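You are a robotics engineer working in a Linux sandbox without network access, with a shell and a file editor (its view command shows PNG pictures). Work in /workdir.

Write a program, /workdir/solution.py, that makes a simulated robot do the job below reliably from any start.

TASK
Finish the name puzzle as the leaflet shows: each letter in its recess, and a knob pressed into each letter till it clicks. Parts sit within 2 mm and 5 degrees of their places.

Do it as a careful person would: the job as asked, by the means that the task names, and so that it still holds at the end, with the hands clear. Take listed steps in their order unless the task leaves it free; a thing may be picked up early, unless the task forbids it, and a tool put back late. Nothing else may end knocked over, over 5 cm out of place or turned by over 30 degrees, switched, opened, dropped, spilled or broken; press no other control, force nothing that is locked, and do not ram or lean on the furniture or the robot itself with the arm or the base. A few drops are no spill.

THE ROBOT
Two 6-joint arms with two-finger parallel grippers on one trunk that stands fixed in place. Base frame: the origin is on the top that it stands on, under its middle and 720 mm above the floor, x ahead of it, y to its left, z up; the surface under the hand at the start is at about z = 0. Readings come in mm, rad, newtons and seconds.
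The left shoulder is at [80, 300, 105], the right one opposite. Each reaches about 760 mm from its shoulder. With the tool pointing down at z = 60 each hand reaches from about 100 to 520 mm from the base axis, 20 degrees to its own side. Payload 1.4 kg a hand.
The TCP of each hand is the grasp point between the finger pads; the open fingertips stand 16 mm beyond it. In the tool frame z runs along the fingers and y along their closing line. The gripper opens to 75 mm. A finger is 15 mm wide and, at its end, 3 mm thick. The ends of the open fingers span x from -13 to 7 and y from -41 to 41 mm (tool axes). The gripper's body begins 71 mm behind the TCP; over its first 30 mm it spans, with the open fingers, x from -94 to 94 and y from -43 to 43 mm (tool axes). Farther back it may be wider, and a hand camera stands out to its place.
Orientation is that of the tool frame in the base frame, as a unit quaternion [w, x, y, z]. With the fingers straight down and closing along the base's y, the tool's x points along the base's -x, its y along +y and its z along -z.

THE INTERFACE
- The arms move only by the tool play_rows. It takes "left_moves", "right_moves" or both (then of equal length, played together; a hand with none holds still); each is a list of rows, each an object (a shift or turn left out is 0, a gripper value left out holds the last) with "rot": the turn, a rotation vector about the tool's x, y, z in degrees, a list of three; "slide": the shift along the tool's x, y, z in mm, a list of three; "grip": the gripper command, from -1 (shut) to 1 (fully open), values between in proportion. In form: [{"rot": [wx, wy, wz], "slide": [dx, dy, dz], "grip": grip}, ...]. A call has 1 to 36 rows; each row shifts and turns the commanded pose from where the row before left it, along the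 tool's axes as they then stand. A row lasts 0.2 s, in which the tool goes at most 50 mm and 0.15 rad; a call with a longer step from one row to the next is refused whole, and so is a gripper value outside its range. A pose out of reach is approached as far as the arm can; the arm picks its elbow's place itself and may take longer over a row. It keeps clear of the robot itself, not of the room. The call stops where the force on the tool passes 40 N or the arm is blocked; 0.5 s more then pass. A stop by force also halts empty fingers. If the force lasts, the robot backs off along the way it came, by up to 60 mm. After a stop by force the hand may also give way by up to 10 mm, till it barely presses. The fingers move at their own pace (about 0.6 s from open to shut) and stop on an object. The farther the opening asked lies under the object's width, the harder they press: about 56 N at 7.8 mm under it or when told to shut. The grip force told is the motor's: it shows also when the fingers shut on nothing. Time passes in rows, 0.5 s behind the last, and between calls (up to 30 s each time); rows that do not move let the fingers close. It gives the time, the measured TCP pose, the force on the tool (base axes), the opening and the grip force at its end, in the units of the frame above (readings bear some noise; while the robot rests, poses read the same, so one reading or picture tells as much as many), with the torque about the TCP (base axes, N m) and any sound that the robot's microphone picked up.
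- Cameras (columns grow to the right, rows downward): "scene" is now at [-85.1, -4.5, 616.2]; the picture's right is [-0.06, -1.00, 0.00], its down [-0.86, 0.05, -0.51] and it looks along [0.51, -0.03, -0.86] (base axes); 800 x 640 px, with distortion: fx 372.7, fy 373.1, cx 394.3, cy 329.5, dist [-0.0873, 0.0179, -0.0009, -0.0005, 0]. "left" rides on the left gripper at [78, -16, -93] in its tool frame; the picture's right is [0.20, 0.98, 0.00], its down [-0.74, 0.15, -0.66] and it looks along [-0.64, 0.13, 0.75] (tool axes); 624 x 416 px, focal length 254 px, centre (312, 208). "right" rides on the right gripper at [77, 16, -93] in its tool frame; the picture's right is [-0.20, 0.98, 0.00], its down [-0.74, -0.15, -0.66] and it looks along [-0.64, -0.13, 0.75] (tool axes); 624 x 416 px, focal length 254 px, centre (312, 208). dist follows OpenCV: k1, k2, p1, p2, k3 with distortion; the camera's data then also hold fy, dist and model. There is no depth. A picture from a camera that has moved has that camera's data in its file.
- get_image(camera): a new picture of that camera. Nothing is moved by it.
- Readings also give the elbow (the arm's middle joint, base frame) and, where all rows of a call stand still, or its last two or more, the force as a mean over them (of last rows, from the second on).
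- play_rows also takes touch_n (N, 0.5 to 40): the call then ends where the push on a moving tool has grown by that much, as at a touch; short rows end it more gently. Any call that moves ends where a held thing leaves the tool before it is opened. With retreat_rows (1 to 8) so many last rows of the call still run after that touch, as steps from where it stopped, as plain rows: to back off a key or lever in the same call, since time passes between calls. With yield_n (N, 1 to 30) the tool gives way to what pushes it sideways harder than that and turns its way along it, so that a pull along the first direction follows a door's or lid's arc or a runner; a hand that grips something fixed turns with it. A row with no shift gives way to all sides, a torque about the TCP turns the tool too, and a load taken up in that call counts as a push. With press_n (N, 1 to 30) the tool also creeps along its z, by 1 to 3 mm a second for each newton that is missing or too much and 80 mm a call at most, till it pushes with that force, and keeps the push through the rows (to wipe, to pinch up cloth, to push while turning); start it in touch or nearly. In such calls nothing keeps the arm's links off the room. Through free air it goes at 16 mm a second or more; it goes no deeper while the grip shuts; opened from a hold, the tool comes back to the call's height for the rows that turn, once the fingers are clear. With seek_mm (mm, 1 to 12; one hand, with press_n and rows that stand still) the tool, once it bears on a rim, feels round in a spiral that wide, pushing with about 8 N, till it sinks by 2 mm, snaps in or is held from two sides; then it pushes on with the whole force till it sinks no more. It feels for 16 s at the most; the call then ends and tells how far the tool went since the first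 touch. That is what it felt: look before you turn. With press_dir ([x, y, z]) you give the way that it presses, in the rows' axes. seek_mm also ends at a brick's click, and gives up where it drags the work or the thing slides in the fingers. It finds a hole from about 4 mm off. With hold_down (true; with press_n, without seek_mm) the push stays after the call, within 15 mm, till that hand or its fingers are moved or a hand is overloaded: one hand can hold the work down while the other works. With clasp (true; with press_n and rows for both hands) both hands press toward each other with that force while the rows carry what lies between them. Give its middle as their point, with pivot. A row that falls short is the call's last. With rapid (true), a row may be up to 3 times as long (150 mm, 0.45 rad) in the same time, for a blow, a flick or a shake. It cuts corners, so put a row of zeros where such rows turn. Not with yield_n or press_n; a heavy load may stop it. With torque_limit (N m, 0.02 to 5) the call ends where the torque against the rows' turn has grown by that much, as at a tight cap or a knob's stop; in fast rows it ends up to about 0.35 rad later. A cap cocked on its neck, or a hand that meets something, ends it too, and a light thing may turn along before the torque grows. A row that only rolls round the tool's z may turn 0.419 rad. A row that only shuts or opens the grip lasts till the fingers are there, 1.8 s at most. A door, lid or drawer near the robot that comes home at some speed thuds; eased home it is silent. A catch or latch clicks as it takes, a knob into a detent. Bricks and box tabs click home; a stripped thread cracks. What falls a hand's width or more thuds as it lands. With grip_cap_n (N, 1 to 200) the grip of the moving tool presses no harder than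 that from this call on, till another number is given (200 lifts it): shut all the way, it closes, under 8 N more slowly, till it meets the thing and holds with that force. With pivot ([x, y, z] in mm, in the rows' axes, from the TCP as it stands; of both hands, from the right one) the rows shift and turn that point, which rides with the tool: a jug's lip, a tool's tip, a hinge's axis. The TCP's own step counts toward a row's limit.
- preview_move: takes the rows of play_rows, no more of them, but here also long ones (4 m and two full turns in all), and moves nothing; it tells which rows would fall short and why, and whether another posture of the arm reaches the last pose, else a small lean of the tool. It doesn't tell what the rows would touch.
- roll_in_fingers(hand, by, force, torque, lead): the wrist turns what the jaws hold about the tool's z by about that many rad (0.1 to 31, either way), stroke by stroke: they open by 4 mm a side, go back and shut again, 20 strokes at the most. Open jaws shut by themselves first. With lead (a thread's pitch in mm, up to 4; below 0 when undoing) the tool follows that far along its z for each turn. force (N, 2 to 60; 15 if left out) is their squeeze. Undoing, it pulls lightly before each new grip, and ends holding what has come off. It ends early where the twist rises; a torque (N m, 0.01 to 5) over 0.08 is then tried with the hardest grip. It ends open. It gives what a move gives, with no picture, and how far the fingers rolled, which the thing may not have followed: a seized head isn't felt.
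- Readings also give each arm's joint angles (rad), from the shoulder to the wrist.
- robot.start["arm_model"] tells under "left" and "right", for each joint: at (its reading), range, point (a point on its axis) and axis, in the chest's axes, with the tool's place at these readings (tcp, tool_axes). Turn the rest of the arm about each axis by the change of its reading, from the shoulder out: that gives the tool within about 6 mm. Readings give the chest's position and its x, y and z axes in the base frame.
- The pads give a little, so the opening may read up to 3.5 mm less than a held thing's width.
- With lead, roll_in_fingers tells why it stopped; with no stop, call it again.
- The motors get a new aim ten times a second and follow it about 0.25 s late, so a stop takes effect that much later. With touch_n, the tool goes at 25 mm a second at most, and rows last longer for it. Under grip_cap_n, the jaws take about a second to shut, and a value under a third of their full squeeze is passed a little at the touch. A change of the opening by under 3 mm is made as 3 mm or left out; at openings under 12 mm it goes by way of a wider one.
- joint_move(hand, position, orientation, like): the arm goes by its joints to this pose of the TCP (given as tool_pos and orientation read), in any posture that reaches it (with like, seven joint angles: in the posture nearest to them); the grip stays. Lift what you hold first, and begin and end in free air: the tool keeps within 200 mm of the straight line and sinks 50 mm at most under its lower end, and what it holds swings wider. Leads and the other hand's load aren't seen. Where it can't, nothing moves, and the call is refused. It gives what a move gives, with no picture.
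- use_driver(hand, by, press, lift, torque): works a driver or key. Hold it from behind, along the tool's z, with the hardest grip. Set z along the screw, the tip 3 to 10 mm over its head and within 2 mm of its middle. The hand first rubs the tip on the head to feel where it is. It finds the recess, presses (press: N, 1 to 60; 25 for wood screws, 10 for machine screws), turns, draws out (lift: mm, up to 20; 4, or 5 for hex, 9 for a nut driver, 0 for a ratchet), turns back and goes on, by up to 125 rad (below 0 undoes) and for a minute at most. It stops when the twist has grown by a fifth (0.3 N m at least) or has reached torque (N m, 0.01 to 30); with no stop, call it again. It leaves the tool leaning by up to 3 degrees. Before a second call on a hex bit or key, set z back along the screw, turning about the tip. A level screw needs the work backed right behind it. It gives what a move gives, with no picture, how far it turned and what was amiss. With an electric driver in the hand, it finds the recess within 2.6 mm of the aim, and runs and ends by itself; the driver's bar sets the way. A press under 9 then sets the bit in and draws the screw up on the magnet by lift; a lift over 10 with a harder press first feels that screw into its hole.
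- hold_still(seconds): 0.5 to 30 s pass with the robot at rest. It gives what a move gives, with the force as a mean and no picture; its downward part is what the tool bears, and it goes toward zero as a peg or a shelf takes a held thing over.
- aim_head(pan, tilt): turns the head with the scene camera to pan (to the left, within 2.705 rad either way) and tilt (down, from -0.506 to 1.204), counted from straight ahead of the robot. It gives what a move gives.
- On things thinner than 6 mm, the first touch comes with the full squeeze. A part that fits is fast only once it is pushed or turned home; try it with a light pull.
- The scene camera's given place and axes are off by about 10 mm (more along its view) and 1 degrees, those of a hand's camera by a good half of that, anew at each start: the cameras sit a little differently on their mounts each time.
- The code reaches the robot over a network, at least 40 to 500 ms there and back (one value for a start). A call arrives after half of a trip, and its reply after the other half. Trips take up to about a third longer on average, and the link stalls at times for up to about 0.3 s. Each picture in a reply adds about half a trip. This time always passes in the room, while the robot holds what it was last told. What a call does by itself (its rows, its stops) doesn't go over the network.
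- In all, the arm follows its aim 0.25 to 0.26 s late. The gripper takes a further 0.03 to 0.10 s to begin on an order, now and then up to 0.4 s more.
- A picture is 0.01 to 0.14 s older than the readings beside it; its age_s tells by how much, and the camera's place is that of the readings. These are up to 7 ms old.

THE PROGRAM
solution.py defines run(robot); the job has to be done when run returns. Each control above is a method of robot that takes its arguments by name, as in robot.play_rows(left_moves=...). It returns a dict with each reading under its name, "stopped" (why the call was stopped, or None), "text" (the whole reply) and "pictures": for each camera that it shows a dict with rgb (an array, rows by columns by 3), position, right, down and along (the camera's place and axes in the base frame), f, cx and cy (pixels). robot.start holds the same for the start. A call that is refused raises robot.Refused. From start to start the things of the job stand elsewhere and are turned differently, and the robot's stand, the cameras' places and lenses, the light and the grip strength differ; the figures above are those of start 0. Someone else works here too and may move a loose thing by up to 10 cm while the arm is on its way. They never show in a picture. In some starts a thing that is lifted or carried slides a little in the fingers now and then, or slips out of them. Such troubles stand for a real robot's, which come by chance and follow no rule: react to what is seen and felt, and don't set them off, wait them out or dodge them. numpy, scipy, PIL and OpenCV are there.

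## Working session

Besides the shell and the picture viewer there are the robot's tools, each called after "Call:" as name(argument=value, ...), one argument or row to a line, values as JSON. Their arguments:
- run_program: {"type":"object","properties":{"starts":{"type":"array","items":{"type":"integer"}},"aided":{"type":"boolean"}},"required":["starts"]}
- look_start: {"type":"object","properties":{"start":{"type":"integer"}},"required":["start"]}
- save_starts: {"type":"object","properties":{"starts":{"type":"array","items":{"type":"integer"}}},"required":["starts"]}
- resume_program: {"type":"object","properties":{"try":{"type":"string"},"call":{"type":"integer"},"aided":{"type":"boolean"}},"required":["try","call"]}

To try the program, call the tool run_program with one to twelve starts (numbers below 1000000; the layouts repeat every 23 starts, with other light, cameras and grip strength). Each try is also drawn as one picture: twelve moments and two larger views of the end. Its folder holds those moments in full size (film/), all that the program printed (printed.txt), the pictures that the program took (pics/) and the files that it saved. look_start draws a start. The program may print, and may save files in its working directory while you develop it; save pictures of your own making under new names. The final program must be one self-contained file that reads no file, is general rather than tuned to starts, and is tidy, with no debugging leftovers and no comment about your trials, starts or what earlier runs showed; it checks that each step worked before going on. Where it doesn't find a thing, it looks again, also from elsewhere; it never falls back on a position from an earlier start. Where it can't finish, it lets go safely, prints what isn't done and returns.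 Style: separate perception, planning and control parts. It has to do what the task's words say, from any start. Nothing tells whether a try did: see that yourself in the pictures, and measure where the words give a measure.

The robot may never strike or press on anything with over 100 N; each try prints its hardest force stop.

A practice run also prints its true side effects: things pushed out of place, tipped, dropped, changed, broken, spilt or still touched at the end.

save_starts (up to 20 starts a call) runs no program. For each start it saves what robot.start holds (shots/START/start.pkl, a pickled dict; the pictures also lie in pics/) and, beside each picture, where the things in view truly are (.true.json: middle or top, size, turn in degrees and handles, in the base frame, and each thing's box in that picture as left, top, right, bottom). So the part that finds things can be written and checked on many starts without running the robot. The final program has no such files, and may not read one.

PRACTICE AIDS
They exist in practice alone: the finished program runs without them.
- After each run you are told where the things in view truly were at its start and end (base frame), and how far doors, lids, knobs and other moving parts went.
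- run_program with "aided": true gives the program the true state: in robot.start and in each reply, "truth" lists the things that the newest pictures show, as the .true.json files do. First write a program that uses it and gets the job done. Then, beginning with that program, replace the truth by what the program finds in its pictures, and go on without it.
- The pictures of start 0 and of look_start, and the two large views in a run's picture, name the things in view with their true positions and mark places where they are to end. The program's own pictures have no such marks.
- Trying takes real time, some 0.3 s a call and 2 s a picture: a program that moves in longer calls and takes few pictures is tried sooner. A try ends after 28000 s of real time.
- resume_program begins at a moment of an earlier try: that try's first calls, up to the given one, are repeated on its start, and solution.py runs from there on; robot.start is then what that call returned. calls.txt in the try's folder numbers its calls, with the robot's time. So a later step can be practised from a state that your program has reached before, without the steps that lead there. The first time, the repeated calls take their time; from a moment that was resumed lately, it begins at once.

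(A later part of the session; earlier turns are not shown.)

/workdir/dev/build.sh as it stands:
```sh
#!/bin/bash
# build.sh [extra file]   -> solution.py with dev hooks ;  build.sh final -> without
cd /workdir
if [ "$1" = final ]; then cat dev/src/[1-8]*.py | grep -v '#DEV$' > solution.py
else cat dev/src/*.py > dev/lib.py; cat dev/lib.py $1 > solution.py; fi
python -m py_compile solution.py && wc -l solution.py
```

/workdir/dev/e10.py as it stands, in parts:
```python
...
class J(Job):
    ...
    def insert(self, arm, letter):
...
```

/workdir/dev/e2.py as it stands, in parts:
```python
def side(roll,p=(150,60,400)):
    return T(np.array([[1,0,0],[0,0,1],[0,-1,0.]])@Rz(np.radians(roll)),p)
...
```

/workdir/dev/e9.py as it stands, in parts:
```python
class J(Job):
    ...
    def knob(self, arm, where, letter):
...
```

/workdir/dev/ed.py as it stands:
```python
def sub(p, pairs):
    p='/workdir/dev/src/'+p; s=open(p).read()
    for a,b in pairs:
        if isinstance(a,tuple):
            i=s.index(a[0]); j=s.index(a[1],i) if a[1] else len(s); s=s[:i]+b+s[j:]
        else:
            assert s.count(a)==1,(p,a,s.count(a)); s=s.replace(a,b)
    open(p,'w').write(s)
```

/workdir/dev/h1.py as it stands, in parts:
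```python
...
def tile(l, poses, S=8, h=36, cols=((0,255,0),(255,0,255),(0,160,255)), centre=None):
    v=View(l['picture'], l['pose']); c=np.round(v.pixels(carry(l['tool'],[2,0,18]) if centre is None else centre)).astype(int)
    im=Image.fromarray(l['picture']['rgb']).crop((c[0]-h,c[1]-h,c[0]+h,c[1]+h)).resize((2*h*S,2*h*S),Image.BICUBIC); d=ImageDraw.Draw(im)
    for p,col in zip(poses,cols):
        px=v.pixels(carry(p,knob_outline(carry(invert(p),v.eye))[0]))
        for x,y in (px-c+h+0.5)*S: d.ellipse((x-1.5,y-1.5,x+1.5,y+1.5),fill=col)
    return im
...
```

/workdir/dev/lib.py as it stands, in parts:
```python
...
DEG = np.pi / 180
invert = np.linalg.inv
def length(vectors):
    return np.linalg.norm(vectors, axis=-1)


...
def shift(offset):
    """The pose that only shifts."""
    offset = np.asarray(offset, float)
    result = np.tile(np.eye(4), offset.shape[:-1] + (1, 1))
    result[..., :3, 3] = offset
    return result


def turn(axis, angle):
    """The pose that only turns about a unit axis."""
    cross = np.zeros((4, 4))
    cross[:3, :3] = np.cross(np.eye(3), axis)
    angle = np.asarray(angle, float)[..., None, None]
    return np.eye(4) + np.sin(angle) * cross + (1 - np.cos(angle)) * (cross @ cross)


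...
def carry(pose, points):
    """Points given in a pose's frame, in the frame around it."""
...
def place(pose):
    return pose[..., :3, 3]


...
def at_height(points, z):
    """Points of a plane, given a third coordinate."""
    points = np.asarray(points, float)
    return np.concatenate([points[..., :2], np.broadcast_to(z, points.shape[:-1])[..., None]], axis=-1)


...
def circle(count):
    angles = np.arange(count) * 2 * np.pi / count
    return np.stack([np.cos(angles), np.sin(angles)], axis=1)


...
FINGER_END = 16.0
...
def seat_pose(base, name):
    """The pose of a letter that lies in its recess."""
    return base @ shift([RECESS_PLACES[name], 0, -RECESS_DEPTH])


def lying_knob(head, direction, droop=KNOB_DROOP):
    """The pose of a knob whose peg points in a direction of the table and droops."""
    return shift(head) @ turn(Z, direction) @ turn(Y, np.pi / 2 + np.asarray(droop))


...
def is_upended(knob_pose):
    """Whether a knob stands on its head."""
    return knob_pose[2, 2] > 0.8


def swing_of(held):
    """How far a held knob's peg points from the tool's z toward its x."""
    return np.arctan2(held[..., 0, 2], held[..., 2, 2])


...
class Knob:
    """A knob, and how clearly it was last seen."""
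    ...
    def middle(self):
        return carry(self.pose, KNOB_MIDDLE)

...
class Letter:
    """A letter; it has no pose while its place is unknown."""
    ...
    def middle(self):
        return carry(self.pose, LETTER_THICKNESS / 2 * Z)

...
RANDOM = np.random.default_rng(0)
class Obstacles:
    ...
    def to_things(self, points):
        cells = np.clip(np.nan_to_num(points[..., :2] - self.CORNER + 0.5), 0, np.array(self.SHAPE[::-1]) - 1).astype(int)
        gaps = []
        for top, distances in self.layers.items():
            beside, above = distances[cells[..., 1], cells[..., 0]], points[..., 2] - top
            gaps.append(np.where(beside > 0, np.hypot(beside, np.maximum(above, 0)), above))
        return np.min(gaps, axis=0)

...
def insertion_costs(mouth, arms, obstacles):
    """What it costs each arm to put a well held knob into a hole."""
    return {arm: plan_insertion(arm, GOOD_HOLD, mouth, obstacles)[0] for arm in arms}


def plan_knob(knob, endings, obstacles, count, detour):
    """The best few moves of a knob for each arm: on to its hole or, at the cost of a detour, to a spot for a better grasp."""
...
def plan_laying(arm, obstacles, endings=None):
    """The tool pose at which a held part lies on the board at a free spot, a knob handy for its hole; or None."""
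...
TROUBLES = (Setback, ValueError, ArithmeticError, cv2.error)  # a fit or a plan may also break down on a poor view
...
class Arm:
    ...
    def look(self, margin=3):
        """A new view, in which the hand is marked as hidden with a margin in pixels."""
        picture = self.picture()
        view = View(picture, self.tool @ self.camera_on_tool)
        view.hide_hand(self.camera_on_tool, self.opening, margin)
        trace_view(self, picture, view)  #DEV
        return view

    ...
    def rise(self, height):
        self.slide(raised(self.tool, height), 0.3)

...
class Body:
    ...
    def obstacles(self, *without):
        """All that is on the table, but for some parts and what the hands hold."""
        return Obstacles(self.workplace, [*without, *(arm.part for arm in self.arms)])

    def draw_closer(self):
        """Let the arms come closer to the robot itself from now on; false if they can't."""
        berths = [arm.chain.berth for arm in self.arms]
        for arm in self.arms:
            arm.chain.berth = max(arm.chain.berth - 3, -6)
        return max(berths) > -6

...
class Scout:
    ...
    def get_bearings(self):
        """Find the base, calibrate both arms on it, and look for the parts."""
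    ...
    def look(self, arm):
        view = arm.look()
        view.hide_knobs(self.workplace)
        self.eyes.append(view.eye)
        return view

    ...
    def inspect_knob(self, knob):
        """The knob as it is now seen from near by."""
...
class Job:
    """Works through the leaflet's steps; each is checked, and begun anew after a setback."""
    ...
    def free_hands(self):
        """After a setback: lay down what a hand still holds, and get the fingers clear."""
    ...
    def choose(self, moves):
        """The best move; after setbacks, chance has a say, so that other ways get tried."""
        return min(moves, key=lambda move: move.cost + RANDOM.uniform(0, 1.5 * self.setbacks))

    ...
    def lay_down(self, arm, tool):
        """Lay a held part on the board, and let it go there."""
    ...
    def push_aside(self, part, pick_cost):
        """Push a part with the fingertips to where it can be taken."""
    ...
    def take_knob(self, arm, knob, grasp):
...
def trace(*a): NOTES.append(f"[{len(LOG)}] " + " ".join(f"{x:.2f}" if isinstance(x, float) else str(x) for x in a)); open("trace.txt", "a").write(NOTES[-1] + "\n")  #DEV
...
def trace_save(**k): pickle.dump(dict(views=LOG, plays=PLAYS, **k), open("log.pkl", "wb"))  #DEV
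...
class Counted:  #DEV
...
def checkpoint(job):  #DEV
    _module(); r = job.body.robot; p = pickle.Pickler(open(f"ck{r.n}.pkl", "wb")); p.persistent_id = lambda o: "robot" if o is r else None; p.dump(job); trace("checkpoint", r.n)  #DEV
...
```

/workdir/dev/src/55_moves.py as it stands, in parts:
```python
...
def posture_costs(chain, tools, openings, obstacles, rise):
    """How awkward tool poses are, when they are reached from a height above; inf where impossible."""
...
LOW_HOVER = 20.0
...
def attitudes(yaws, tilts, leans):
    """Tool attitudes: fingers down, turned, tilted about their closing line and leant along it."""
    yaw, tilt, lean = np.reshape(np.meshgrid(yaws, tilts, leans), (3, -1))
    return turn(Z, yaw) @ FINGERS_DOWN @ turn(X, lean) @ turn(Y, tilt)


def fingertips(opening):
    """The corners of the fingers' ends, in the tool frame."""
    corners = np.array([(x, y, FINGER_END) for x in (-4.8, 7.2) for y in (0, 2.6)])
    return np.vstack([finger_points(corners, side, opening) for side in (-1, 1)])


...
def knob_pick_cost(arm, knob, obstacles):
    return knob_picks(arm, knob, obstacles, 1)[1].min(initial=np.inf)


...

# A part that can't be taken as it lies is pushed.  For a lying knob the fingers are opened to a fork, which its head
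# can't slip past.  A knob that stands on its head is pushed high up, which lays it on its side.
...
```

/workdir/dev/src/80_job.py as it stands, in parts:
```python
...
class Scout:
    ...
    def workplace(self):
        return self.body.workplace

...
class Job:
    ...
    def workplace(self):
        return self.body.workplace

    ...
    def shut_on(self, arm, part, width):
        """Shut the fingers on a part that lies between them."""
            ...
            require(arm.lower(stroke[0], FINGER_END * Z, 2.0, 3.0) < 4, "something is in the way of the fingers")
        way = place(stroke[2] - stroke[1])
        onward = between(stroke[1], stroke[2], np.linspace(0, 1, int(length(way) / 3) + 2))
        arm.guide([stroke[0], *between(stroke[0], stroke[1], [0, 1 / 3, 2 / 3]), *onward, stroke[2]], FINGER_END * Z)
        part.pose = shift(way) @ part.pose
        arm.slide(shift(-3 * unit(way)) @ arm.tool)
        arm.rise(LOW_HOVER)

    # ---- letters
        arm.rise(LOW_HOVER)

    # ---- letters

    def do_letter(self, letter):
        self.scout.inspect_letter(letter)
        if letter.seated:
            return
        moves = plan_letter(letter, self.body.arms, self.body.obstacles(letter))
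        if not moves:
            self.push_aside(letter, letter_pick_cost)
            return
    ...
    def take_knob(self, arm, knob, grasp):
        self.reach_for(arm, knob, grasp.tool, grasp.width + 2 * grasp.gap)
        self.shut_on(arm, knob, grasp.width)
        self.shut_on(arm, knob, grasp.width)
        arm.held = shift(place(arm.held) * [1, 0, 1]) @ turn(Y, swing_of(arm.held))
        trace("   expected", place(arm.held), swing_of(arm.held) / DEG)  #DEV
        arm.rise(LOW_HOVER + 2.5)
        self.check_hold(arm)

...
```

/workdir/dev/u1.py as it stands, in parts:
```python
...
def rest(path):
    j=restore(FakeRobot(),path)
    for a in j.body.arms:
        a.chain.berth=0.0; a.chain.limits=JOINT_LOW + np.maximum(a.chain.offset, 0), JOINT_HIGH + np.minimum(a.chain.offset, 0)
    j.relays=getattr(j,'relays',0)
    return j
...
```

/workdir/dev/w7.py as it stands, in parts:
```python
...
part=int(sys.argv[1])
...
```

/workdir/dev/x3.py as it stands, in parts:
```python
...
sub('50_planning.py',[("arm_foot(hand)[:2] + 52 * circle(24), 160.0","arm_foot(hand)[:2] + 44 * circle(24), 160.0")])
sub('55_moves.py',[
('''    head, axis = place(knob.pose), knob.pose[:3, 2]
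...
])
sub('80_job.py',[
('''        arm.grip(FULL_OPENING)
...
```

```bash
cd /workdir/dev; cat > y5.py <<'E'
from ed import sub
sub('80_job.py', [
("""    # ---- letters
        arm.rise(LOW_HOVER)

    # ---- letters
""","""    # ---- letters
"""),
("""        self.shut_on(arm, knob, grasp.width)
        self.shut_on(arm, knob, grasp.width)
""","""        self.shut_on(arm, knob, grasp.width)
"""),
])
sub('55_moves.py', [
(("# A part that can't be taken as it lies is pushed.", None),
'''# A part that can't be taken as it lies is pushed with the shut fingers.  A lying knob would slip past their edges,
# so for such a push they are opened to a fork.  A knob that stands on its head is pushed high up, which lays it on its side.
FORK = 9.0


def push_strokes(part, workplace, way, distance):
    """Ways to push a part: each has the tool's poses at the start, the touch and the end, an opening and a cost."""
    balls, radii = carry(part.pose, part.balls[:, :3]), part.balls[:, 3]
    centre, options = np.average(balls, axis=0, weights=radii ** 3), []
    topple = isinstance(part, Knob) and is_upended(part.pose)
    grips = [(90, 0.0, 0), (270, 0.0, 0)]  # the hand's turn in degrees, its opening, and a cost
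    grips += [(180, FORK, 1)] if isinstance(part, Knob) and not topple else [(0, 0.0, 2), (180, 0.0, 2)]
    for veer, (yaw, opening, cost) in itertools.product(np.arange(-30, 31, 15) * DEG, grips):
        facing = carry(turn(Z, veer), way)
        in_lane = np.abs((balls - centre) @ np.cross(Z, facing)) < radii + 6
        touch = centre - facing * ((3 if yaw % 180 else 5) + ((centre - balls) @ facing + radii)[in_lane].max())
        turns = attitudes([np.arctan2(facing[1], facing[0]) + yaw * DEG], np.array([15, 0, -15, -30]) * DEG,
                          np.array([0, -20, 20, -32, 32, -42, 42]) * DEG)
        tools = shift(touch + np.array([-7 * facing, 0 * way, distance * way])[:, None]) @ turns @ shift([-1.2, 0, -FINGER_END])
        tips = carry(tools, fingertips(opening))
        lifts = (workplace.floor(tips, 1.5) - tips[..., 2]).max(axis=(0, 2)) + (15 if topple else 0.5 if opening else 2)
        options.append((tools @ shift(np.outer(lifts / turns[:, 2, 2], Z)), np.full(len(turns), opening),
                        3 * (1 + turns[:, 2, 2]) + cost + 2 * abs(veer)))
    return map(np.hstack, zip(*options))


def plan_push(part, arms, obstacles, pick_cost):
    """The best push to a place where a part can be taken: an arm, its opening and its stroke; or None."""
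    floor, topple = obstacles.workplace.floor, isinstance(part, Knob) and is_upended(part.pose)
    balls, radii = carry(part.pose, part.balls[:, :3]), part.balls[:, 3]
    best = (np.inf, None)
    for way in at_height(circle(12), 0):
        pose = lying_knob(place(part.pose), np.arctan2(way[1], way[0])) if topple else part.pose
        for distance in (14, 28, 50, 80):
            passing = at_height(balls, part.middle[2]) + np.multiply.outer(np.linspace(0.4, 1, 4) * distance, way)[:, None]
            if (obstacles.to_things(passing) < radii - 2).any() or floor(passing).max() > floor(balls).max():
                break
            pushed = replace(part, pose=shift(distance * way + (floor(part.middle + distance * way) - floor(part.middle)) * Z) @ pose)
            onward = min(pick_cost(arm, pushed, obstacles) for arm in arms) + distance / 25 + RANDOM.uniform(0, 0.5)
            if onward >= best[0]:
                continue
            strokes, openings, own = push_strokes(part, obstacles.workplace, way, distance)
            tools = (shift(np.outer(1.5 * (openings > 0), Z)) @ strokes).reshape(-1, 4, 4)
            for arm in arms:
                costs = posture_costs(arm.chain, tools, np.tile(openings, 3), obstacles, LOW_HOVER).reshape(3, -1).mean(axis=0) + own
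                if onward + costs.min() < best[0]:
                    best = (onward + costs.min(), (arm, openings[costs.argmin()], strokes[:, costs.argmin()]))
    return best[1]


'''),
])
E
python y5.py && ./build.sh && tail -5 src/55_moves.py | cat -A | tail -4; tail -c 200 src_bak10/55_moves.py | cat -A | tail -4; cat > y6.py <<'E'
from u1 import *
import sys
def show(j,k):
    W=j.workplace; arms=j.body.arms
    for a in arms: a.chain.berth=0.0
    t=time.time()
    pc=min(knob_pick_cost(a,k,j.body.obstacles(k)) for a in arms)
    while not (plan:=plan_push(k,arms,j.body.obstacles(k),knob_pick_cost)):
        if not j.body.draw_closer(): print(place(k.pose).round(),'pick',round(pc,1),'STUCK'); return
    a,o,s=plan
    print(place(k.pose).round(),k.pose[:3,2].round(1),'pick',round(pc,1),a.hand,o,a.chain.berth,*carry(s,FINGER_END*Z).round(),'z',s[0,:3,2].round(2),'x',s[0,:3,0].round(2),round(time.time()-t,1),flush=True)
if __name__=='__main__':
  for ck in ('028_start75/ck1111','026_start52/ck1044','024_start29/ck1173'):
    j=rest(f'/workdir/runs/{ck}.pkl'); W=j.workplace; W.clutter=getattr(W,'clutter',[])
    for x in (108,112,115,119):
        k=Knob(lying_knob(np.array([x,344,6.5]),101*DEG)); W.knobs=[k]; show(j,k)
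E
python y6.py
```

```text
2689 solution.py
                    best = (onward + costs.min(), (arm, openings[costs.argmin()], strokes[:, costs.argmin()]))$
    return best[1]$
$
$
                    best = (costs.min(), (arm, *tools[[0, 2], costs.argmin()]))$
    return best[1]$
$
$
[108. 344.   6.] [-0.2  1.  -0.1] pick inf left 9.0 0.0 [118. 327.   5.] [115. 333.   5.] [115. 413.   5.] z [-0.58 -0.33 -0.74] x [-0.5   0.87  0.  ] 2.8
[112. 344.   6.] [-0.2  1.  -0.1] pick inf left 9.0 0.0 [117. 325.   5.] [115. 332.   5.] [115. 412.   5.] z [-0.65 -0.17 -0.74] x [-0.26  0.97  0.  ] 3.3
[115. 344.   6.] [-0.2  1.  -0.1] pick inf left 0.0 0.0 [121. 327.   5.] [119. 334.   5.] [119. 414.   5.] z [-0.08 -0.69 -0.72] x [-0.98 -0.08  0.19] 3.1
[119. 344.   6.] [-0.2  1.  -0.1] pick inf left 0.0 0.0 [119. 327.   4.] [119. 334.   4.] [119. 414.   4.] z [-0.26 -0.51 -0.82] x [-0.97  0.14  0.22] 3.0
[108. 344.   6.] [-0.2  1.  -0.1] pick inf left 9.0 0.0 [114. 325.   6.] [112. 332.   6.] [112. 412.   6.] z [-0.69  0.08 -0.72] x [-0.08  0.98  0.19] 3.1
[112. 344.   6.] [-0.2  1.  -0.1] pick inf left 0.0 0.0 [112. 327.   4.] [112. 334.   4.] [112. 414.   4.] z [-0.26 -0.51 -0.82] x [-0.97  0.14  0.22] 3.0
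[115. 344.   6.] [-0.2  1.  -0.1] pick inf left 0.0 0.0 [115. 327.   4.] [115. 334.   4.] [129. 358.   4.] z [-0.26 -0.51 -0.82] x [-0.97  0.14  0.22] 2.8
[119. 344.   6.] [-0.2  1.  -0.1] pick 9.9 left 0.0 0.0 [113. 327.   4.] [115. 334.   4.] [129. 358.   4.] z [-0.38 -0.43 -0.82] x [-0.9   0.38  0.22] 2.9
[108. 344.   6.] [-0.2  1.  -0.1] pick inf left 9.0 0.0 [114. 325.   6.] [112. 332.   6.] [112. 412.   6.] z [-0.69  0.08 -0.72] x [-0.08  0.98  0.19] 3.0
[112. 344.   6.] [-0.2  1.  -0.1] pick inf left 0.0 0.0 [112. 327.   4.] [112. 334.   4.] [112. 414.   4.] z [-0.26 -0.51 -0.82] x [-0.97  0.14  0.22] 2.9
[115. 344.   6.] [-0.2  1.  -0.1] pick inf left 0.0 0.0 [115. 327.   4.] [115. 334.   4.] [115. 414.   4.] z [-0.26 -0.51 -0.82] x [-0.97  0.14  0.22] 2.7
[119. 344.   6.] [-0.2  1.  -0.1] pick 9.0 left 0.0 0.0 [109. 330.   4.] [112. 336.   4.] [126. 360.   4.] z [-0.48 -0.31 -0.82] x [-0.77  0.6   0.22] 2.9
```

```bash
cd /workdir/dev; cat > y5.py <<'E'
from ed import sub
sub('55_moves.py', [
("""    grips = [(90, 0.0, 0), (270, 0.0, 0)]  # the hand's turn in degrees, its opening, and a cost
    grips += [(180, FORK, 1)] if isinstance(part, Knob) and not topple else [(0, 0.0, 2), (180, 0.0, 2)]
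""","""    grips = [(90, 0.0, 0), (270, 0.0, 0), (0, 0.0, 2), (180, 0.0, 2)]  # the hand's turn in degrees, its opening, and a cost
    if isinstance(part, Knob) and not topple:
        endwise = (part.pose[:3, 2] @ way) ** 2
        grips = [(90, 0.0, 8 * endwise), (270, 0.0, 8 * endwise), (180, FORK, 2 - 2 * endwise)]
"""),
("A lying knob would slip past their edges,\n# so for such a push they are opened to a fork.  A knob that stands on its head is pushed high up, which lays it on its side.",
 "A knob that is pushed endwise tends to\n# slip past them, so they are opened to a fork.  A knob that stands on its head is pushed high up, which lays it on its side."),
("distance / 25 + RANDOM","(distance / 28) ** 1.5 + RANDOM"),
])
E
python y5.py && ./build.sh && python y6.py
```

```text
2691 solution.py
[108. 344.   6.] [-0.2  1.  -0.1] pick inf left 9.0 0.0 [118. 327.   5.] [115. 333.   5.] [115. 413.   5.] z [-0.58 -0.33 -0.74] x [-0.5   0.87  0.  ] 2.8
[112. 344.   6.] [-0.2  1.  -0.1] pick inf left 9.0 0.0 [117. 325.   5.] [115. 332.   5.] [115. 412.   5.] z [-0.65 -0.17 -0.74] x [-0.26  0.97  0.  ] 3.1
[115. 344.   6.] [-0.2  1.  -0.1] pick inf left 9.0 0.0 [120. 325.   5.] [118. 332.   5.] [118. 412.   5.] z [-0.65 -0.17 -0.74] x [-0.26  0.97  0.  ] 3.0
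[119. 344.   6.] [-0.2  1.  -0.1] pick inf left 9.0 0.0 [119. 324.   7.] [119. 331.   7.] [133. 356.   7.] z [-0.65 -0.26 -0.72] x [-0.17  0.97 -0.19] 3.2
[108. 344.   6.] [-0.2  1.  -0.1] pick inf left 9.0 0.0 [114. 325.   6.] [112. 332.   6.] [112. 412.   6.] z [-0.69  0.08 -0.72] x [-0.08  0.98  0.19] 2.8
[112. 344.   6.] [-0.2  1.  -0.1] pick inf left 9.0 0.0 [112. 324.   7.] [112. 331.   7.] [126. 356.   7.] z [-0.65 -0.26 -0.72] x [-0.17  0.97 -0.19] 2.7
[115. 344.   6.] [-0.2  1.  -0.1] pick inf left 9.0 0.0 [115. 324.   7.] [115. 331.   7.] [129. 356.   7.] z [-0.65 -0.26 -0.72] x [-0.17  0.97 -0.19] 2.8
[119. 344.   6.] [-0.2  1.  -0.1] pick 9.9 left 9.0 0.0 [124. 325.   5.] [122. 332.   5.] [122. 360.   5.] z [-0.65 -0.17 -0.74] x [-0.26  0.97  0.  ] 3.0
[108. 344.   6.] [-0.2  1.  -0.1] pick inf left 9.0 0.0 [114. 325.   6.] [112. 332.   6.] [112. 412.   6.] z [-0.69  0.08 -0.72] x [-0.08  0.98  0.19] 3.2
[112. 344.   6.] [-0.2  1.  -0.1] pick inf left 9.0 0.0 [117. 325.   5.] [115. 332.   5.] [115. 412.   5.] z [-0.65 -0.17 -0.74] x [-0.26  0.97  0.  ] 3.1
[115. 344.   6.] [-0.2  1.  -0.1] pick inf left 9.0 0.0 [115. 324.   7.] [115. 331.   7.] [129. 356.   7.] z [-0.65 -0.26 -0.72] x [-0.17  0.97 -0.19] 3.1
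[119. 344.   6.] [-0.2  1.  -0.1] pick 9.0 left 9.0 0.0 [119. 324.   7.] [119. 331.   7.] [119. 345.   7.] z [-0.65 -0.26 -0.72] x [-0.17  0.97 -0.19] 3.3
```

```bash
cd /workdir/dev; cat > y5.py <<'E'
from ed import sub
sub('55_moves.py', [
(("        touch = centre - facing * ((3 if","    return map(np.hstack"),
'''        touch = centre - facing * ((centre - balls) @ facing + radii)[in_lane].max()
        turns = attitudes([np.arctan2(facing[1], facing[0]) + yaw * DEG], np.array([15, 0, -15, -30]) * DEG,
                          np.array([0, -20, 20, -32, 32, -42, 42]) * DEG)
        front = np.array([1.2 - 6 * np.cos(yaw * DEG), -2.6 * np.sin(yaw * DEG), FINGER_END])
        tools = shift(touch + np.array([-7 * facing, 0 * way, distance * way])[:, None]) @ turns @ shift(-front)
        tips = carry(tools, fingertips(opening))
        lifts = (workplace.floor(tips, 1.5) - tips[..., 2]).max(axis=(0, 2)) + (15 if topple else 0.5 if opening else 2)
        options.append((tools @ shift(np.outer(lifts / turns[:, 2, 2], Z)), np.full(len(turns), opening),
                        3 * (1 + turns[:, 2, 2]) + cost + 2 * abs(veer) + 2 * np.maximum(lifts + 1, 0) * bool(opening)))
'''),
])
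E
python y5.py && ./build.sh && python y6.py; python - <<'E'
import sys; sys.path.insert(0,'/workdir/dev')
from lib import *
for yaw in (0,90,180,270):
    t=attitudes([yaw*DEG],[0],[0])[0]
    front = np.array([1.2 - 6 * np.cos(yaw * DEG), -2.6 * np.sin(yaw * DEG), 0])
    print(yaw, t[:3,:3]@(front-[1.2,0,0]))
E
```

```text
2692 solution.py
[108. 344.   6.] [-0.2  1.  -0.1] pick inf left 9.0 0.0 [119. 326.   5.] [115. 332.   5.] [115. 412.   5.] z [-0.58 -0.33 -0.74] x [-0.5   0.87  0.  ] 2.9
[112. 344.   6.] [-0.2  1.  -0.1] pick inf left 9.0 0.0 [117. 324.   5.] [115. 331.   5.] [115. 411.   5.] z [-0.65 -0.17 -0.74] x [-0.26  0.97  0.  ] 3.5
[115. 344.   6.] [-0.2  1.  -0.1] pick inf left 9.0 0.0 [126. 326.   4.] [122. 332.   4.] [122. 412.   4.] z [-0.46 -0.26 -0.85] x [-0.5   0.87  0.  ] 3.3
[119. 344.   6.] [-0.2  1.  -0.1] pick inf left 9.0 0.0 [119. 323.   7.] [119. 330.   7.] [133. 355.   7.] z [-0.65 -0.26 -0.72] x [-0.17  0.97 -0.19] 3.7
[108. 344.   6.] [-0.2  1.  -0.1] pick inf left 9.0 0.0 [113. 324.   5.] [111. 331.   5.] [111. 411.   5.] z [-0.65 -0.17 -0.74] x [-0.26  0.97  0.  ] 3.2
[112. 344.   6.] [-0.2  1.  -0.1] pick inf left 9.0 0.0 [112. 323.   7.] [112. 330.   7.] [126. 355.   7.] z [-0.65 -0.26 -0.72] x [-0.17  0.97 -0.19] 3.2
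[115. 344.   6.] [-0.2  1.  -0.1] pick inf left 9.0 0.0 [115. 323.   7.] [115. 330.   7.] [129. 355.   7.] z [-0.65 -0.26 -0.72] x [-0.17  0.97 -0.19] 3.4
[119. 344.   6.] [-0.2  1.  -0.1] pick 9.9 left 9.0 0.0 [124. 324.   4.] [122. 331.   4.] [122. 359.   4.] z [-0.51 -0.14 -0.85] x [-0.26  0.97  0.  ] 3.4
[108. 344.   6.] [-0.2  1.  -0.1] pick inf left 9.0 0.0 [119. 326.   4.] [115. 332.   4.] [115. 412.   4.] z [-0.46 -0.26 -0.85] x [-0.5   0.87  0.  ] 3.3
[112. 344.   6.] [-0.2  1.  -0.1] pick inf left 9.0 0.0 [123. 326.   4.] [119. 332.   4.] [119. 412.   4.] z [-0.46 -0.26 -0.85] x [-0.5   0.87  0.  ] 3.2
[115. 344.   6.] [-0.2  1.  -0.1] pick inf left 9.0 0.0 [115. 323.   7.] [115. 330.   7.] [129. 355.   7.] z [-0.65 -0.26 -0.72] x [-0.17  0.97 -0.19] 3.4
[119. 344.   6.] [-0.2  1.  -0.1] pick 9.0 left 9.0 0.0 [124. 324.   4.] [122. 331.   4.] [122. 359.   4.] z [-0.51 -0.14 -0.85] x [-0.26  0.97  0.  ] 3.5
0 [6. 0. 0.]
90 [2.6 0.  0. ]
180 [ 6. -0.  0.]
270 [2.6 0.  0. ]
```

```bash
cd /workdir/dev; cat > e21.py <<'E'

def run(robot):
    job = Job(Counted(robot)); scout = job.scout
    try:
        scout.get_bearings(); checkpoint(job)
        W = job.workplace
        near = [k for k in W.knobs if length(k.middle - [115, 350, 6]) < 30]
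        print("found in the search:", [(k.clarity, k.middle) for k in near])
        target = near[0] if near else Knob(lying_knob(np.array([116, 344, 6.5]), 100 * DEG))
        scout.search = lambda *a: None
        mouth = Letter("L", seat_pose(W.base, "L")).mouth
        for attempt in range(5):
            trace("===== attempt", attempt)
            try:
                target = knob = scout.inspect_knob(target)
                print("knob", place(knob.pose), knob.pose[:3, 2], knob.clarity)
                endings = insertion_costs(mouth, job.body.arms, job.body.obstacles())
                moves = plan_knob(knob, endings, job.body.obstacles(knob), 8, 6)
                if not moves:
                    job.push_aside(knob, knob_pick_cost); job.scout.look(job.body.arms[0]); print("pushed")
                    for arm in job.body.arms: arm.chain.berth = 0.0
                    continue
                move = job.choose(moves)
                trace("   move", move.arm.hand, move.final, move.cost, move.grasp.gap, swing_of(invert(move.grasp.tool)) / DEG, (knob.pose @ move.grasp.tool)[:3, 2], place(invert(move.grasp.tool)))
                job.take_knob(move.arm, knob, move.grasp)
                print("TAKEN", place(move.arm.held), swing_of(move.arm.held) / DEG)
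                job.lay_down(move.arm, plan_laying(move.arm, job.body.obstacles(), endings))
                break
            except TROUBLES as trouble:
                print("setback", trouble); trace("SETBACK", traceback.format_exc()); job.setbacks += 1; job.free_hands()
                if near := [k for k in W.knobs if length(k.middle - [115, 380, 6]) < 90]: target = near[0]
    finally:
        trace_save(base=job.workplace and job.workplace.base)
E
./build.sh dev/e21.py
```

```text
2725 solution.py
```

Call:
run_program(
  starts=[6,29,52,75],
)

```text
start 6: the program ran to its end; ended at 447 s after 227 calls; force stops 0; side effects: none; picture: runs/031_start6/film.png
truly, at the start (base frame, mm): puzzle letter middle [164.0, -117.0, 14.0], turned -128.0 degrees; puzzle letter middle [176.0, -245.0, 14.0], turned 103.0 degrees; puzzle letter middle [149.0, 590.0, 11.0], turned 179.0 degrees; puzzle letter middle [372.0, -219.0, 14.0], turned 31.0 degrees; puzzle letter middle [347.0, 467.0, 14.0], turned 18.0 degrees; puzzle knob middle [335.0, 525.0, 22.0], turned -90.0 degrees; puzzle knob middle [255.0, 616.0, 6.0], turned 90.0 degrees; puzzle knob middle [295.0, -167.0, 12.0], turned -77.0 degrees; puzzle knob middle [241.0, -103.0, 12.0], turned -4.0 degrees; yellow t-shirt middle [140.0, 740.0, 32.0], its own corners (two of the hem, then the upper outer ends) [[144.0, 661.0, 1.0], [141.0, 733.0, 1.0], [244.0, 779.0, 1.0], [65.0, 679.0, 1.0]], the middle of its top edge [165.0, 834.0, 2.0], 21% lying open; round gift tag middle [715.0, -232.0, 154.0], turned 90.0 degrees; badge shell middle [725.0, -380.0, 143.0], turned 90.0 degrees; gift tag rack middle [715.0, -160.0, 147.0], turned 90.0 degrees; round gift tag middle [715.0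, -160.0, 154.0], turned 90.0 degrees
truly, at the end (base frame, mm): puzzle letter middle [164.0, -117.0, 14.0], turned -128.0 degrees; puzzle letter middle [176.0, -245.0, 14.0], turned 103.0 degrees; puzzle letter middle [149.0, 590.0, 11.0], turned 179.0 degrees; puzzle letter middle [372.0, -219.0, 14.0], turned 31.0 degrees; puzzle letter middle [347.0, 467.0, 14.0], turned 17.0 degrees; puzzle knob middle [335.0, 525.0, 22.0], turned -90.0 degrees; puzzle knob middle [255.0, 616.0, 6.0], turned 90.0 degrees; puzzle knob middle [192.0, -14.0, 12.0], turned -75.0 degrees; puzzle knob middle [299.0, -166.0, 12.0], turned -2.0 degrees; puzzle knob middle [241.0, -106.0, 12.0], turned -79.0 degrees; project board middle [275.0, 150.0, 8.0], turned -90.0 degrees; name puzzle base middle [295.0, 150.0, 12.0], turned -90.0 degrees; leaflet middle [537.0, 130.0, 273.0], turned -87.0 degrees
found in the search: [(np.float64(0.5938644276596524), array([118.18, 350.38,   5.65]))]
setback a knob is no longer where it was
knob [127.45 315.13   6.5 ] [-0.37  0.92 -0.12] 0.5613135198834988
pushed
knob [133.18 275.3    6.5 ] [-0.93  0.34 -0.12] 0.7409170731057548
pushed
knob [132.9  235.67   6.5 ] [-0.97  0.22 -0.12] 0.7334778465831138
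TAKEN [-1.04  0.11 13.33] 50.8073520520397

start 29: the program ran to its end; ended at 479 s after 232 calls; force stops 0; side effects: none; picture: runs/031_start29/film.png
truly, at the start (base frame, mm): puzzle letter middle [164.0, -117.0, 14.0], turned -128.0 degrees; puzzle letter middle [176.0, -245.0, 14.0], turned 103.0 degrees; puzzle letter middle [149.0, 590.0, 11.0], turned 179.0 degrees; puzzle letter middle [372.0, -219.0, 14.0], turned 31.0 degrees; puzzle letter middle [347.0, 467.0, 14.0], turned 18.0 degrees; puzzle knob middle [335.0, 525.0, 22.0], turned -90.0 degrees; puzzle knob middle [255.0, 616.0, 6.0], turned 90.0 degrees; puzzle knob middle [295.0, -167.0, 12.0], turned -77.0 degrees; puzzle knob middle [241.0, -103.0, 12.0], turned -4.0 degrees; yellow t-shirt middle [140.0, 740.0, 32.0], its own corners (two of the hem, then the upper outer ends) [[144.0, 661.0, 1.0], [141.0, 733.0, 1.0], [244.0, 779.0, 1.0], [65.0, 679.0, 1.0]], the middle of its top edge [165.0, 834.0, 2.0], 21% lying open; round gift tag middle [715.0, -232.0, 154.0], turned 90.0 degrees; badge shell middle [725.0, -380.0, 143.0], turned 90.0 degrees; gift tag rack middle [715.0, -160.0, 147.0], turned 90.0 degrees; round gift tag middle [715.0, -160.0, 154.0], turned 90.0 degrees; badge shell middle [725.0, -455.0, 143.0], turned 90.0 degrees
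truly, at the end (base frame, mm): puzzle letter middle [164.0, -117.0, 14.0], turned -128.0 degrees; puzzle letter middle [176.0, -245.0, 14.0], turned 103.0 degrees; puzzle letter middle [149.0, 590.0, 11.0], turned 179.0 degrees; puzzle letter middle [372.0, -219.0, 14.0], turned 31.0 degrees; puzzle letter middle [347.0, 467.0, 14.0], turned 18.0 degrees; puzzle knob middle [335.0, 525.0, 22.0], turned -90.0 degrees; puzzle knob middle [24.0, 461.0, 6.0], turned 34.0 degrees; puzzle knob middle [295.0, -167.0, 12.0], turned -77.0 degrees; puzzle knob middle [241.0, -103.0, 12.0], turned -4.0 degrees; yellow t-shirt middle [140.0, 740.0, 32.0], its own corners (two of the hem, then the upper outer ends) [[144.0, 661.0, 1.0], [141.0, 733.0, 1.0], [244.0, 779.0, 1.0], [65.0, 679.0, 1.0]], the middle of its top edge [165.0, 834.0, 2.0], 21% lying open; project board middle [275.0, 150.0, 8.0], turned -90.0 degrees; name puzzle base middle [295.0, 150.0, 12.0], turned -90.0 degrees
found in the search: [(np.float64(0.6604495069660159), array([119.34, 350.9 ,   5.65]))]
knob [120.17 344.1    6.5 ] [-0.18  0.98 -0.12] 0.5463461850139503
pushed
knob [117.87 358.68   6.5 ] [-0.35  0.93 -0.12] 0.6487812344369088
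pushed
setback a knob is no longer where it was
knob [109.2 390.8   6.5] [-0.77  0.63 -0.12] 0.40273340185990825
pushed
setback a knob is no longer where it was

start 52: the program ran to its end; ended at 461 s after 191 calls; force stops 0; side effects: none; picture: runs/031_start52/film.png
truly, at the start (base frame, mm): puzzle letter middle [164.0, -117.0, 14.0], turned -128.0 degrees; puzzle letter middle [176.0, -245.0, 14.0], turned 103.0 degrees; puzzle letter middle [149.0, 590.0, 11.0], turned 179.0 degrees; puzzle letter middle [372.0, -219.0, 14.0], turned 31.0 degrees; puzzle letter middle [347.0, 467.0, 14.0], turned 18.0 degrees; puzzle knob middle [335.0, 525.0, 22.0], turned -90.0 degrees; puzzle knob middle [255.0, 616.0, 6.0], turned 90.0 degrees; puzzle knob middle [295.0, -167.0, 12.0], turned -77.0 degrees; puzzle knob middle [241.0, -103.0, 12.0], turned -4.0 degrees; yellow t-shirt middle [140.0, 740.0, 32.0], its own corners (two of the hem, then the upper outer ends) [[144.0, 661.0, 1.0], [141.0, 733.0, 1.0], [244.0, 779.0, 1.0], [65.0, 679.0, 1.0]], the middle of its top edge [165.0, 834.0, 2.0], 21% lying open; round gift tag middle [715.0, -232.0, 154.0], turned 90.0 degrees; badge shell middle [725.0, -380.0, 143.0], turned 90.0 degrees; gift tag rack middle [715.0, -160.0, 147.0], turned 90.0 degrees; round gift tag middle [715.0, -160.0, 154.0], turned 90.0 degrees; badge shell middle [725.0, -455.0, 143.0], turned 90.0 degrees
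truly, at the end (base frame, mm): puzzle letter middle [164.0, -117.0, 14.0], turned -128.0 degrees; puzzle letter middle [176.0, -245.0, 14.0], turned 103.0 degrees; puzzle letter middle [149.0, 590.0, 11.0], turned 179.0 degrees; puzzle letter middle [372.0, -219.0, 14.0], turned 31.0 degrees; puzzle letter middle [347.0, 467.0, 14.0], turned 18.0 degrees; puzzle knob middle [335.0, 525.0, 22.0], turned -90.0 degrees; puzzle knob middle [255.0, 616.0, 6.0], turned 90.0 degrees; puzzle knob middle [101.0, 392.0, 6.0], turned -172.0 degrees; puzzle knob middle [295.0, -167.0, 12.0], turned -77.0 degrees; puzzle knob middle [241.0, -103.0, 12.0], turned -4.0 degrees; yellow t-shirt middle [140.0, 740.0, 32.0], its own corners (two of the hem, then the upper outer ends) [[144.0, 661.0, 1.0], [141.0, 733.0, 1.0], [244.0, 779.0, 1.0], [65.0, 679.0, 1.0]], the middle of its top edge [165.0, 834.0, 2.0], 21% lying open; project board middle [275.0, 150.0, 8.0], turned -90.0 degrees; name puzzle base middle [295.0, 150.0, 12.0], turned -90.0 degrees
found in the search: [(np.float64(0.5478360875755068), array([118.63, 351.28,   5.65]))]
knob [118.98 344.28   6.5 ] [-0.15  0.98 -0.12] 0.5994993640962782
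pushed
knob [115.85 359.78   6.5 ] [-0.33  0.93 -0.12] 0.5790156918067342
pushed
setback a knob is no longer where it was
setback a knob is no longer where it was
setback a knob is no longer where it was

start 75: the program ran to its end; ended at 465 s after 227 calls; force stops 0; side effects: none; picture: runs/031_start75/film.png
truly, at the start (base frame, mm): puzzle letter middle [164.0, -117.0, 14.0], turned -128.0 degrees; puzzle letter middle [176.0, -245.0, 14.0], turned 103.0 degrees; puzzle letter middle [149.0, 590.0, 11.0], turned 179.0 degrees; puzzle letter middle [372.0, -219.0, 14.0], turned 31.0 degrees; puzzle letter middle [347.0, 467.0, 14.0], turned 18.0 degrees; puzzle knob middle [335.0, 525.0, 22.0], turned -90.0 degrees; puzzle knob middle [255.0, 616.0, 6.0], turned 90.0 degrees; puzzle knob middle [295.0, -167.0, 12.0], turned -77.0 degrees; puzzle knob middle [241.0, -103.0, 12.0], turned -4.0 degrees; yellow t-shirt middle [140.0, 740.0, 32.0], its own corners (two of the hem, then the upper outer ends) [[144.0, 661.0, 1.0], [141.0, 733.0, 1.0], [244.0, 779.0, 1.0], [65.0, 679.0, 1.0]], the middle of its top edge [165.0, 834.0, 2.0], 21% lying open; round gift tag middle [715.0, -232.0, 154.0], turned 90.0 degrees; badge shell middle [725.0, -380.0, 143.0], turned 90.0 degrees; gift tag rack middle [715.0, -160.0, 147.0], turned 90.0 degrees; round gift tag middle [715.0, -160.0, 154.0], turned 90.0 degrees; badge shell middle [725.0, -455.0, 143.0], turned 90.0 degrees
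truly, at the end (base frame, mm): puzzle letter middle [164.0, -117.0, 14.0], turned -128.0 degrees; puzzle letter middle [176.0, -245.0, 14.0], turned 103.0 degrees; puzzle letter middle [149.0, 590.0, 11.0], turned 179.0 degrees; puzzle letter middle [372.0, -219.0, 14.0], turned 31.0 degrees; puzzle letter middle [347.0, 467.0, 14.0], turned 18.0 degrees; puzzle knob middle [335.0, 525.0, 22.0], turned -90.0 degrees; puzzle knob middle [43.0, 451.0, 6.0], turned -111.0 degrees; puzzle knob middle [295.0, -167.0, 12.0], turned -77.0 degrees; puzzle knob middle [241.0, -103.0, 12.0], turned -4.0 degrees; yellow t-shirt middle [140.0, 740.0, 32.0], its own corners (two of the hem, then the upper outer ends) [[144.0, 661.0, 1.0], [141.0, 733.0, 1.0], [244.0, 779.0, 1.0], [65.0, 679.0, 1.0]], the middle of its top edge [165.0, 834.0, 2.0], 21% lying open; project board middle [275.0, 150.0, 8.0], turned -90.0 degrees; name puzzle base middle [295.0, 150.0, 12.0], turned -90.0 degrees
found in the search: [(np.float64(0.5655342091597033), array([118.05, 351.79,   5.65]))]
knob [118.42 343.87   6.5 ] [-0.17  0.98 -0.12] 0.5802468383126884
pushed
knob [116.15 359.34   6.5 ] [-0.43  0.9  -0.12] 0.6515707166230236
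pushed
setback a knob is no longer where it was
knob [106.74 390.07   6.5 ] [-0.75  0.65 -0.12] 0.5286814801721853
pushed
setback a knob is no longer where it was
```

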